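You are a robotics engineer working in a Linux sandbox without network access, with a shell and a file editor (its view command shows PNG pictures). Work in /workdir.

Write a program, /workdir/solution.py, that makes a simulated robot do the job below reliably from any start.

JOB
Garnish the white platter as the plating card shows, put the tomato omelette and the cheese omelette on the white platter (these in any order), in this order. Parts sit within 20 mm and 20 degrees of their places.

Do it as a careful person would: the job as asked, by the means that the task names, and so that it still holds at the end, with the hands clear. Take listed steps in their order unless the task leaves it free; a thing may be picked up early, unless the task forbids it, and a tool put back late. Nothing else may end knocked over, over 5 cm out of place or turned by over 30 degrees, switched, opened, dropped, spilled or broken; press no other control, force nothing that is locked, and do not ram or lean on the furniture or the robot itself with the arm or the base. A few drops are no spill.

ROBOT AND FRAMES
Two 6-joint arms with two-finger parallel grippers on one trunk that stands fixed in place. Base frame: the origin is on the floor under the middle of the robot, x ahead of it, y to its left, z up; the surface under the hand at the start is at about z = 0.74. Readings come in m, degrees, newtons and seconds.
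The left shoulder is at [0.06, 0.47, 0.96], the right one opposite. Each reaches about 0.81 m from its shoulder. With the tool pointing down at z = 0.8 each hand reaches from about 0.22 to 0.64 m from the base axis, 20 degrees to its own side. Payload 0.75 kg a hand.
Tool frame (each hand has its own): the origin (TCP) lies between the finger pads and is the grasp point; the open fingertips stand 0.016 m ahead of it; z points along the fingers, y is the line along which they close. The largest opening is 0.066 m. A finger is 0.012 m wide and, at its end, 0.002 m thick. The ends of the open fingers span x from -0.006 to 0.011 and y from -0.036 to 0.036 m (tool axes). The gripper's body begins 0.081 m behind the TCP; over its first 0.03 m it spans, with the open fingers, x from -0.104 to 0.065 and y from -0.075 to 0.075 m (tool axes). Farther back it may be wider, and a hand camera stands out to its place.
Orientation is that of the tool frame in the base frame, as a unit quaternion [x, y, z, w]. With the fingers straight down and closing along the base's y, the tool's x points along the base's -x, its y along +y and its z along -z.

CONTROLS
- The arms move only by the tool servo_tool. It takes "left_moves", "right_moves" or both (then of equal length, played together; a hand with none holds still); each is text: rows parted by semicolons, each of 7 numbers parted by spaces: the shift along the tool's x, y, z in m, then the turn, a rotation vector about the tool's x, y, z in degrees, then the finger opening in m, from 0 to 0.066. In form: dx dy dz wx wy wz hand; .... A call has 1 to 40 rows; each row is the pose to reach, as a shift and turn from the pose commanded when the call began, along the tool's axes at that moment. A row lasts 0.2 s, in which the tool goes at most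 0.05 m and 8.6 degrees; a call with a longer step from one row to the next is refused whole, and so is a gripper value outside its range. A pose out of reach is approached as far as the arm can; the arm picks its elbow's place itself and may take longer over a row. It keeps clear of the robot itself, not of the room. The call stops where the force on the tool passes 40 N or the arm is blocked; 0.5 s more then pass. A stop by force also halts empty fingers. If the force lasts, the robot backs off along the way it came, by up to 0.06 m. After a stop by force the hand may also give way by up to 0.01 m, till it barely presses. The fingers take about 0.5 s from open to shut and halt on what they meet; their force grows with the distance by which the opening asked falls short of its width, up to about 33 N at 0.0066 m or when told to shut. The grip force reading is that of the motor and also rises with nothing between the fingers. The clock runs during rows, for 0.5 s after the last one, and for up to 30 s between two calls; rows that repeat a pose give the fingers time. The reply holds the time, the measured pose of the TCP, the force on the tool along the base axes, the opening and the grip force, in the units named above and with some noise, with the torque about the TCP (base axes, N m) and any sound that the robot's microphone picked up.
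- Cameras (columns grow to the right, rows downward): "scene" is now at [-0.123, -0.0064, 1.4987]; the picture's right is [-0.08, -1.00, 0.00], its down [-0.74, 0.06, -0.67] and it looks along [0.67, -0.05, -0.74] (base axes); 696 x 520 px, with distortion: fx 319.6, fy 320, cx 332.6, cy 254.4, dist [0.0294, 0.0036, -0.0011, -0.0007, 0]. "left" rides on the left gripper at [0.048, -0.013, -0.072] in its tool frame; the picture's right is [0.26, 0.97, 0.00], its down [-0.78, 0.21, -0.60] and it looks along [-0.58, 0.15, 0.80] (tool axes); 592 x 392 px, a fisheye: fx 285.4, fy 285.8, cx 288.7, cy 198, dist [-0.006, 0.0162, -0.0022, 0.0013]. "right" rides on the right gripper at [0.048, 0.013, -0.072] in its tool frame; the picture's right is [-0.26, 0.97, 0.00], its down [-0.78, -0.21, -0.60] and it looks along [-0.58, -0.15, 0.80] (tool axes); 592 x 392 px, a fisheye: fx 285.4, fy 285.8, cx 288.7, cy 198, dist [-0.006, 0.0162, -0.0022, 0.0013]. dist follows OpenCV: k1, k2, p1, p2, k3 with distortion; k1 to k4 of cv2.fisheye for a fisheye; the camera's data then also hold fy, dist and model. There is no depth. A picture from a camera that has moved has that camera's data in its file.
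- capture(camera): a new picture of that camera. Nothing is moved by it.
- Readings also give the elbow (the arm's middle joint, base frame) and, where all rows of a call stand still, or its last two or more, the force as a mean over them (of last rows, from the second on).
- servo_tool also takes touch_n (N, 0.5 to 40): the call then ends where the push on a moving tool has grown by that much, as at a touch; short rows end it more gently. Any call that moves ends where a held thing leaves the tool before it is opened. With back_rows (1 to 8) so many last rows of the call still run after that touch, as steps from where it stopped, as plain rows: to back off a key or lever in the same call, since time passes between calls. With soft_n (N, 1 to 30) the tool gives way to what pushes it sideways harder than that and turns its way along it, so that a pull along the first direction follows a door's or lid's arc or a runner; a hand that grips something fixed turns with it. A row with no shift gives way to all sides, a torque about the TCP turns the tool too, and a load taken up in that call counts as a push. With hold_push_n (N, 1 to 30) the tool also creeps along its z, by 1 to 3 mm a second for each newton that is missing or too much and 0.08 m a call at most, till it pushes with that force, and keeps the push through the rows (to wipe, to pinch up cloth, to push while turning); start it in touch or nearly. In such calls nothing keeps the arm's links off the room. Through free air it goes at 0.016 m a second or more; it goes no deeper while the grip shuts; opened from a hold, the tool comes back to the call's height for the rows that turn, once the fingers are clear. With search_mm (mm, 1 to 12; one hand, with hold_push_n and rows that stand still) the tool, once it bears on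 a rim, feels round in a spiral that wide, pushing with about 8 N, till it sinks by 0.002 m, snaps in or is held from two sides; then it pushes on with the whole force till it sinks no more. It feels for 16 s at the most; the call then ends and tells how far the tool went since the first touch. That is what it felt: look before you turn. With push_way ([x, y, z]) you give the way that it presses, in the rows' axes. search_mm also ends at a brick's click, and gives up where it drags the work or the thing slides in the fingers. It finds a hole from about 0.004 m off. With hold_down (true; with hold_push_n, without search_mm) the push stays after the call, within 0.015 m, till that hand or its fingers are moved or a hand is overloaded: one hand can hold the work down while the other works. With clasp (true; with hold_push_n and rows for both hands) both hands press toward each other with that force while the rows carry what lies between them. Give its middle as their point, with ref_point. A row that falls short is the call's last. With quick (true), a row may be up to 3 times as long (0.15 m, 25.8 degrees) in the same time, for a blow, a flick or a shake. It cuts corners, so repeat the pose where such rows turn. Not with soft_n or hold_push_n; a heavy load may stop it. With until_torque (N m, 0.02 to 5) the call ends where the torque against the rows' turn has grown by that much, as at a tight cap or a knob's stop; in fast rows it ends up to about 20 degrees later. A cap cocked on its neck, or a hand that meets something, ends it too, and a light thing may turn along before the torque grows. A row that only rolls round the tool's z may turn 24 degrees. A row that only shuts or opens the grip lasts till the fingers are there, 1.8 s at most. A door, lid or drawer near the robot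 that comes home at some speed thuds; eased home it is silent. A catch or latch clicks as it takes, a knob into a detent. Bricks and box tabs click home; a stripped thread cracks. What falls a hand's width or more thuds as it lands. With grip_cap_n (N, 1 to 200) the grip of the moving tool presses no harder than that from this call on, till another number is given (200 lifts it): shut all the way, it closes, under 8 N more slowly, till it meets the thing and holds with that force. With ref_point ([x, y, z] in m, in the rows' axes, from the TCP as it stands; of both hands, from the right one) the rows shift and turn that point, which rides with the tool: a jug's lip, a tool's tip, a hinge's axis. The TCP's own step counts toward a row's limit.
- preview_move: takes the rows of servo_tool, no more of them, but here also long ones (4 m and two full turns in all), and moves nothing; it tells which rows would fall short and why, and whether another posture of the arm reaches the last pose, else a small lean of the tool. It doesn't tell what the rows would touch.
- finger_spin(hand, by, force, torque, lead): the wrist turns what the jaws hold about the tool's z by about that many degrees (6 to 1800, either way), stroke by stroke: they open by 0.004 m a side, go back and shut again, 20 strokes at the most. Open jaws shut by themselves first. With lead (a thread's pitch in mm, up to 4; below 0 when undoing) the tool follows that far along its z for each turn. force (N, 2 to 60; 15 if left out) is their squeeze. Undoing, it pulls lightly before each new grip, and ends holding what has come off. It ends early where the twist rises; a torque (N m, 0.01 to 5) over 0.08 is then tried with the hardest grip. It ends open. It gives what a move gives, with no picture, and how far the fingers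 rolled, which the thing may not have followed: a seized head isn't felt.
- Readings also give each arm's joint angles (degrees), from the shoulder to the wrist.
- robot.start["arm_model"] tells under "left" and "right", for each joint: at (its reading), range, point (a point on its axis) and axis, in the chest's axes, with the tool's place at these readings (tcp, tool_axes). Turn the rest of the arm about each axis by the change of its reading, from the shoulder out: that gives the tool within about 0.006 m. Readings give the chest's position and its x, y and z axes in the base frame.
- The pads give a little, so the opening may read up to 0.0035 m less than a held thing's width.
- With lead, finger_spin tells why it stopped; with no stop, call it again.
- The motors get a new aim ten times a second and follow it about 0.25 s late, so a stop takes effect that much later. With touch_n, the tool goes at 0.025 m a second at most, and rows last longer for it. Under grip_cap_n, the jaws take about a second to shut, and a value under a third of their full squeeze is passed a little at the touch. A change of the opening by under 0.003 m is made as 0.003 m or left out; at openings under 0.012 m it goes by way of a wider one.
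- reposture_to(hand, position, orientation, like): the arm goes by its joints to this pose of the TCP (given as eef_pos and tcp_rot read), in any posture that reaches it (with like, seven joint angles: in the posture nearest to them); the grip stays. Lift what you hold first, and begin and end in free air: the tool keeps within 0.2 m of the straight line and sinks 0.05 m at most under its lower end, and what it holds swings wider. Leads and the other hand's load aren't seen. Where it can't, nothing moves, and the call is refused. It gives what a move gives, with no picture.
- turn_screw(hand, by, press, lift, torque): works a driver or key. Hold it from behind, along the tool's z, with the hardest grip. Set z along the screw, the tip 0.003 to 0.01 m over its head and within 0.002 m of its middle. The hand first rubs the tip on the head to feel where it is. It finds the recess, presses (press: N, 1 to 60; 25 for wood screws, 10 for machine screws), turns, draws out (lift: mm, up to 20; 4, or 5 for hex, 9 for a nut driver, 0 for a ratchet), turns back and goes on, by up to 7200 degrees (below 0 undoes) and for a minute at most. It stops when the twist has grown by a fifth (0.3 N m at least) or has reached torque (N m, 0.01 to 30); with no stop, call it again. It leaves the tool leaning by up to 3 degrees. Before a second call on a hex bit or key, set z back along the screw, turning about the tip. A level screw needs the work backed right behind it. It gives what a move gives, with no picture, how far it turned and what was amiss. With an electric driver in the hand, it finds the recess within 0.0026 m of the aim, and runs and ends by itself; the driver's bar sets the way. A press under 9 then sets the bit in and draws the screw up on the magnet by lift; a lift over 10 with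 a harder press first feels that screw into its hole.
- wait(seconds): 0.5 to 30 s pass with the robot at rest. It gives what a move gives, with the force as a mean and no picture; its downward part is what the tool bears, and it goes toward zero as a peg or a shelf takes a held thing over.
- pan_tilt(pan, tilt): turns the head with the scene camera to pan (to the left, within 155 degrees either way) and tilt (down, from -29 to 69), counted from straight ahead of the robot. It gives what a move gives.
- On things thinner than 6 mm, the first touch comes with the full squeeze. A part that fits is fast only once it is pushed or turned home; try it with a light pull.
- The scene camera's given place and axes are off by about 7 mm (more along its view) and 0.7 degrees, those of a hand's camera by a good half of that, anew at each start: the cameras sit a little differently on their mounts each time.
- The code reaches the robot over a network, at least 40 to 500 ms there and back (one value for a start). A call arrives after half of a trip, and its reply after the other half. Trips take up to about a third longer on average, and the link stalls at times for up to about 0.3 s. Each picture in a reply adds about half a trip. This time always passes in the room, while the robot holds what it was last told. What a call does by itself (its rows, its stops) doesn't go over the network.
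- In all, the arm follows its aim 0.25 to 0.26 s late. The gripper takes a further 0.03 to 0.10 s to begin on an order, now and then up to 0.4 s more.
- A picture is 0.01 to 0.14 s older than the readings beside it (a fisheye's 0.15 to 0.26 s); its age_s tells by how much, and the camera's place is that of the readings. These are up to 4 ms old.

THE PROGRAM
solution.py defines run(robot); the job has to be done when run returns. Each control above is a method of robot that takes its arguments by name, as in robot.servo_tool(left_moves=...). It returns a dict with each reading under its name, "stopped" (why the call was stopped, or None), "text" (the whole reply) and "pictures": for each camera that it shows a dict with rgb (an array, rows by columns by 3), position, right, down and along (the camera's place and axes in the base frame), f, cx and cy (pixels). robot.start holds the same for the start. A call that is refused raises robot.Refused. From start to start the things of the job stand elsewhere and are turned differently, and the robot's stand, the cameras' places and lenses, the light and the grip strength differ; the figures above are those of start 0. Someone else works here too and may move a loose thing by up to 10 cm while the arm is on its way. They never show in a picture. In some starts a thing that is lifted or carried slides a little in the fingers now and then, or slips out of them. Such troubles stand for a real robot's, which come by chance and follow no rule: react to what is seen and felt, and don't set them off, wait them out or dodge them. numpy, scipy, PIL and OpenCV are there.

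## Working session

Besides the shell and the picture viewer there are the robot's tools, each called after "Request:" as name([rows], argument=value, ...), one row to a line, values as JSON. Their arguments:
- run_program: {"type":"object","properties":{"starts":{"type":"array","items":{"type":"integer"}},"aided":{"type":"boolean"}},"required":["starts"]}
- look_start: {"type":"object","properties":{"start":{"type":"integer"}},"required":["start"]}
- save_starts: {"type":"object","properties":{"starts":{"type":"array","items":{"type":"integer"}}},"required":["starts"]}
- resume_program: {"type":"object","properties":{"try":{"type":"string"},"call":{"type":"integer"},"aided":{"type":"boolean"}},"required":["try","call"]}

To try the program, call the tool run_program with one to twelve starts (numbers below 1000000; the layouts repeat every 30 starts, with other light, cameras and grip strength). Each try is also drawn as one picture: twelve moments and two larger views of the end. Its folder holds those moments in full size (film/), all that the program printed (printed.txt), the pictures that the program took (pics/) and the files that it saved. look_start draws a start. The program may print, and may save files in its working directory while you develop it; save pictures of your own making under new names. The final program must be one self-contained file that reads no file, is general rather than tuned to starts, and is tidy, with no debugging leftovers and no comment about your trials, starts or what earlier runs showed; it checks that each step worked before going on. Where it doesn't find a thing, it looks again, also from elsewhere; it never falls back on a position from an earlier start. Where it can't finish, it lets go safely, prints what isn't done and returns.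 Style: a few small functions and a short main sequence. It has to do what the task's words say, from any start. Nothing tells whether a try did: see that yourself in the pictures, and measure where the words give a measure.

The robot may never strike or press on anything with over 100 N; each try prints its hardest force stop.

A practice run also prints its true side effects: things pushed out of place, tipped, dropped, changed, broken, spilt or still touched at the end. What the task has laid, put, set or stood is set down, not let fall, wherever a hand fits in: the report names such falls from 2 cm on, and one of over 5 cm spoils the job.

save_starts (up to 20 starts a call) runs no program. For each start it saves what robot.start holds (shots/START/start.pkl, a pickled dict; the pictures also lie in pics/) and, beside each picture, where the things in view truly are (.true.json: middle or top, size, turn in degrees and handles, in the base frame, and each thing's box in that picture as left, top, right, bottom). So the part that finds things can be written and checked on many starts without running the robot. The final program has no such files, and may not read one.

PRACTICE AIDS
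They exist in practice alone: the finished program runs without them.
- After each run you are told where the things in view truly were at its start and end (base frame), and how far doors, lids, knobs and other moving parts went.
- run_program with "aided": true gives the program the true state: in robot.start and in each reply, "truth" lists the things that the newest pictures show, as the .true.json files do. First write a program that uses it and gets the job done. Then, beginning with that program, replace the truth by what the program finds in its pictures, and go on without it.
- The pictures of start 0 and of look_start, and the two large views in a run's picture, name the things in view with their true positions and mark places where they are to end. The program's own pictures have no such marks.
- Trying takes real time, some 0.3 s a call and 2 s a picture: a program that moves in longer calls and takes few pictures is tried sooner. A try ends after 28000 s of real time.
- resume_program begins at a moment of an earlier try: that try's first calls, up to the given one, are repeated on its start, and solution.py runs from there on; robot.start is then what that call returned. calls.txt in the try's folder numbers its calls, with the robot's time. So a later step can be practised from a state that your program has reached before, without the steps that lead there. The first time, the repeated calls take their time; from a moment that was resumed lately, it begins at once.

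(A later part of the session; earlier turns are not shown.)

View /workdir/w/ev.png

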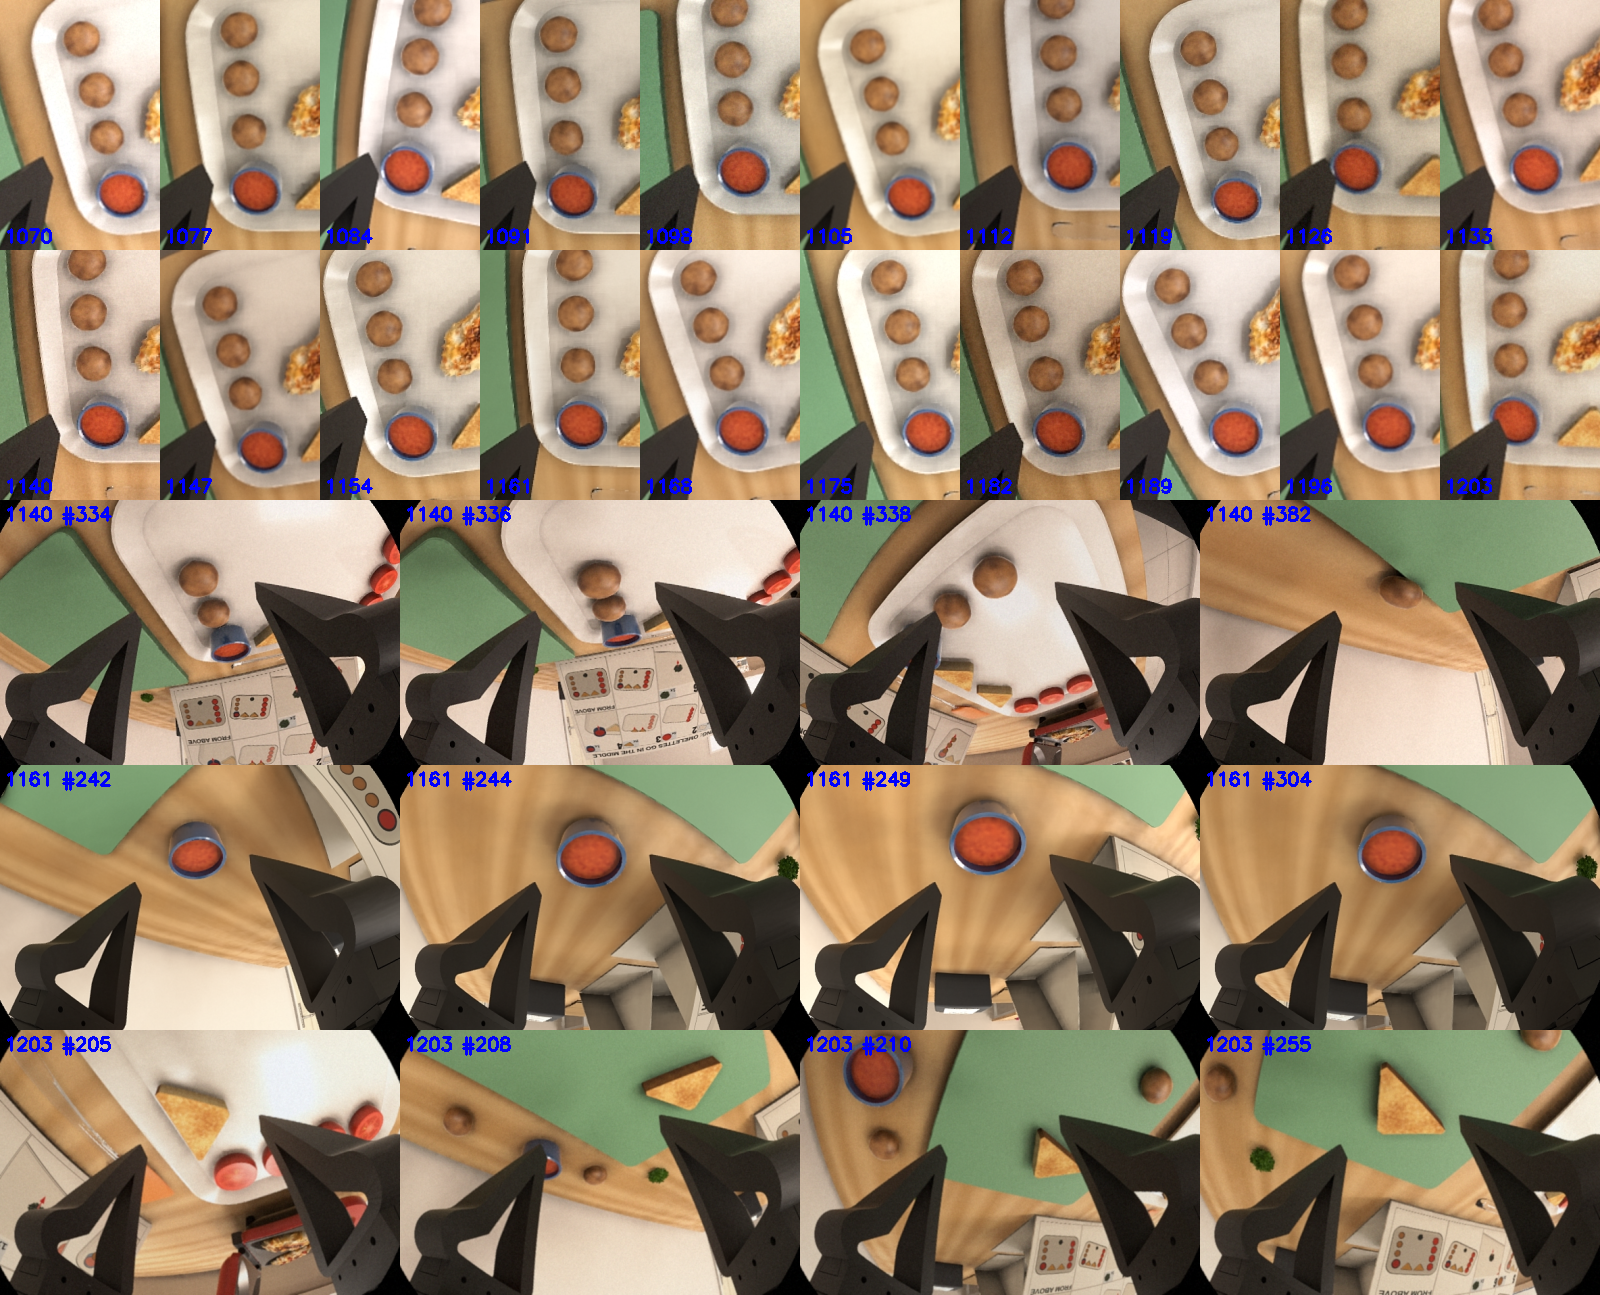

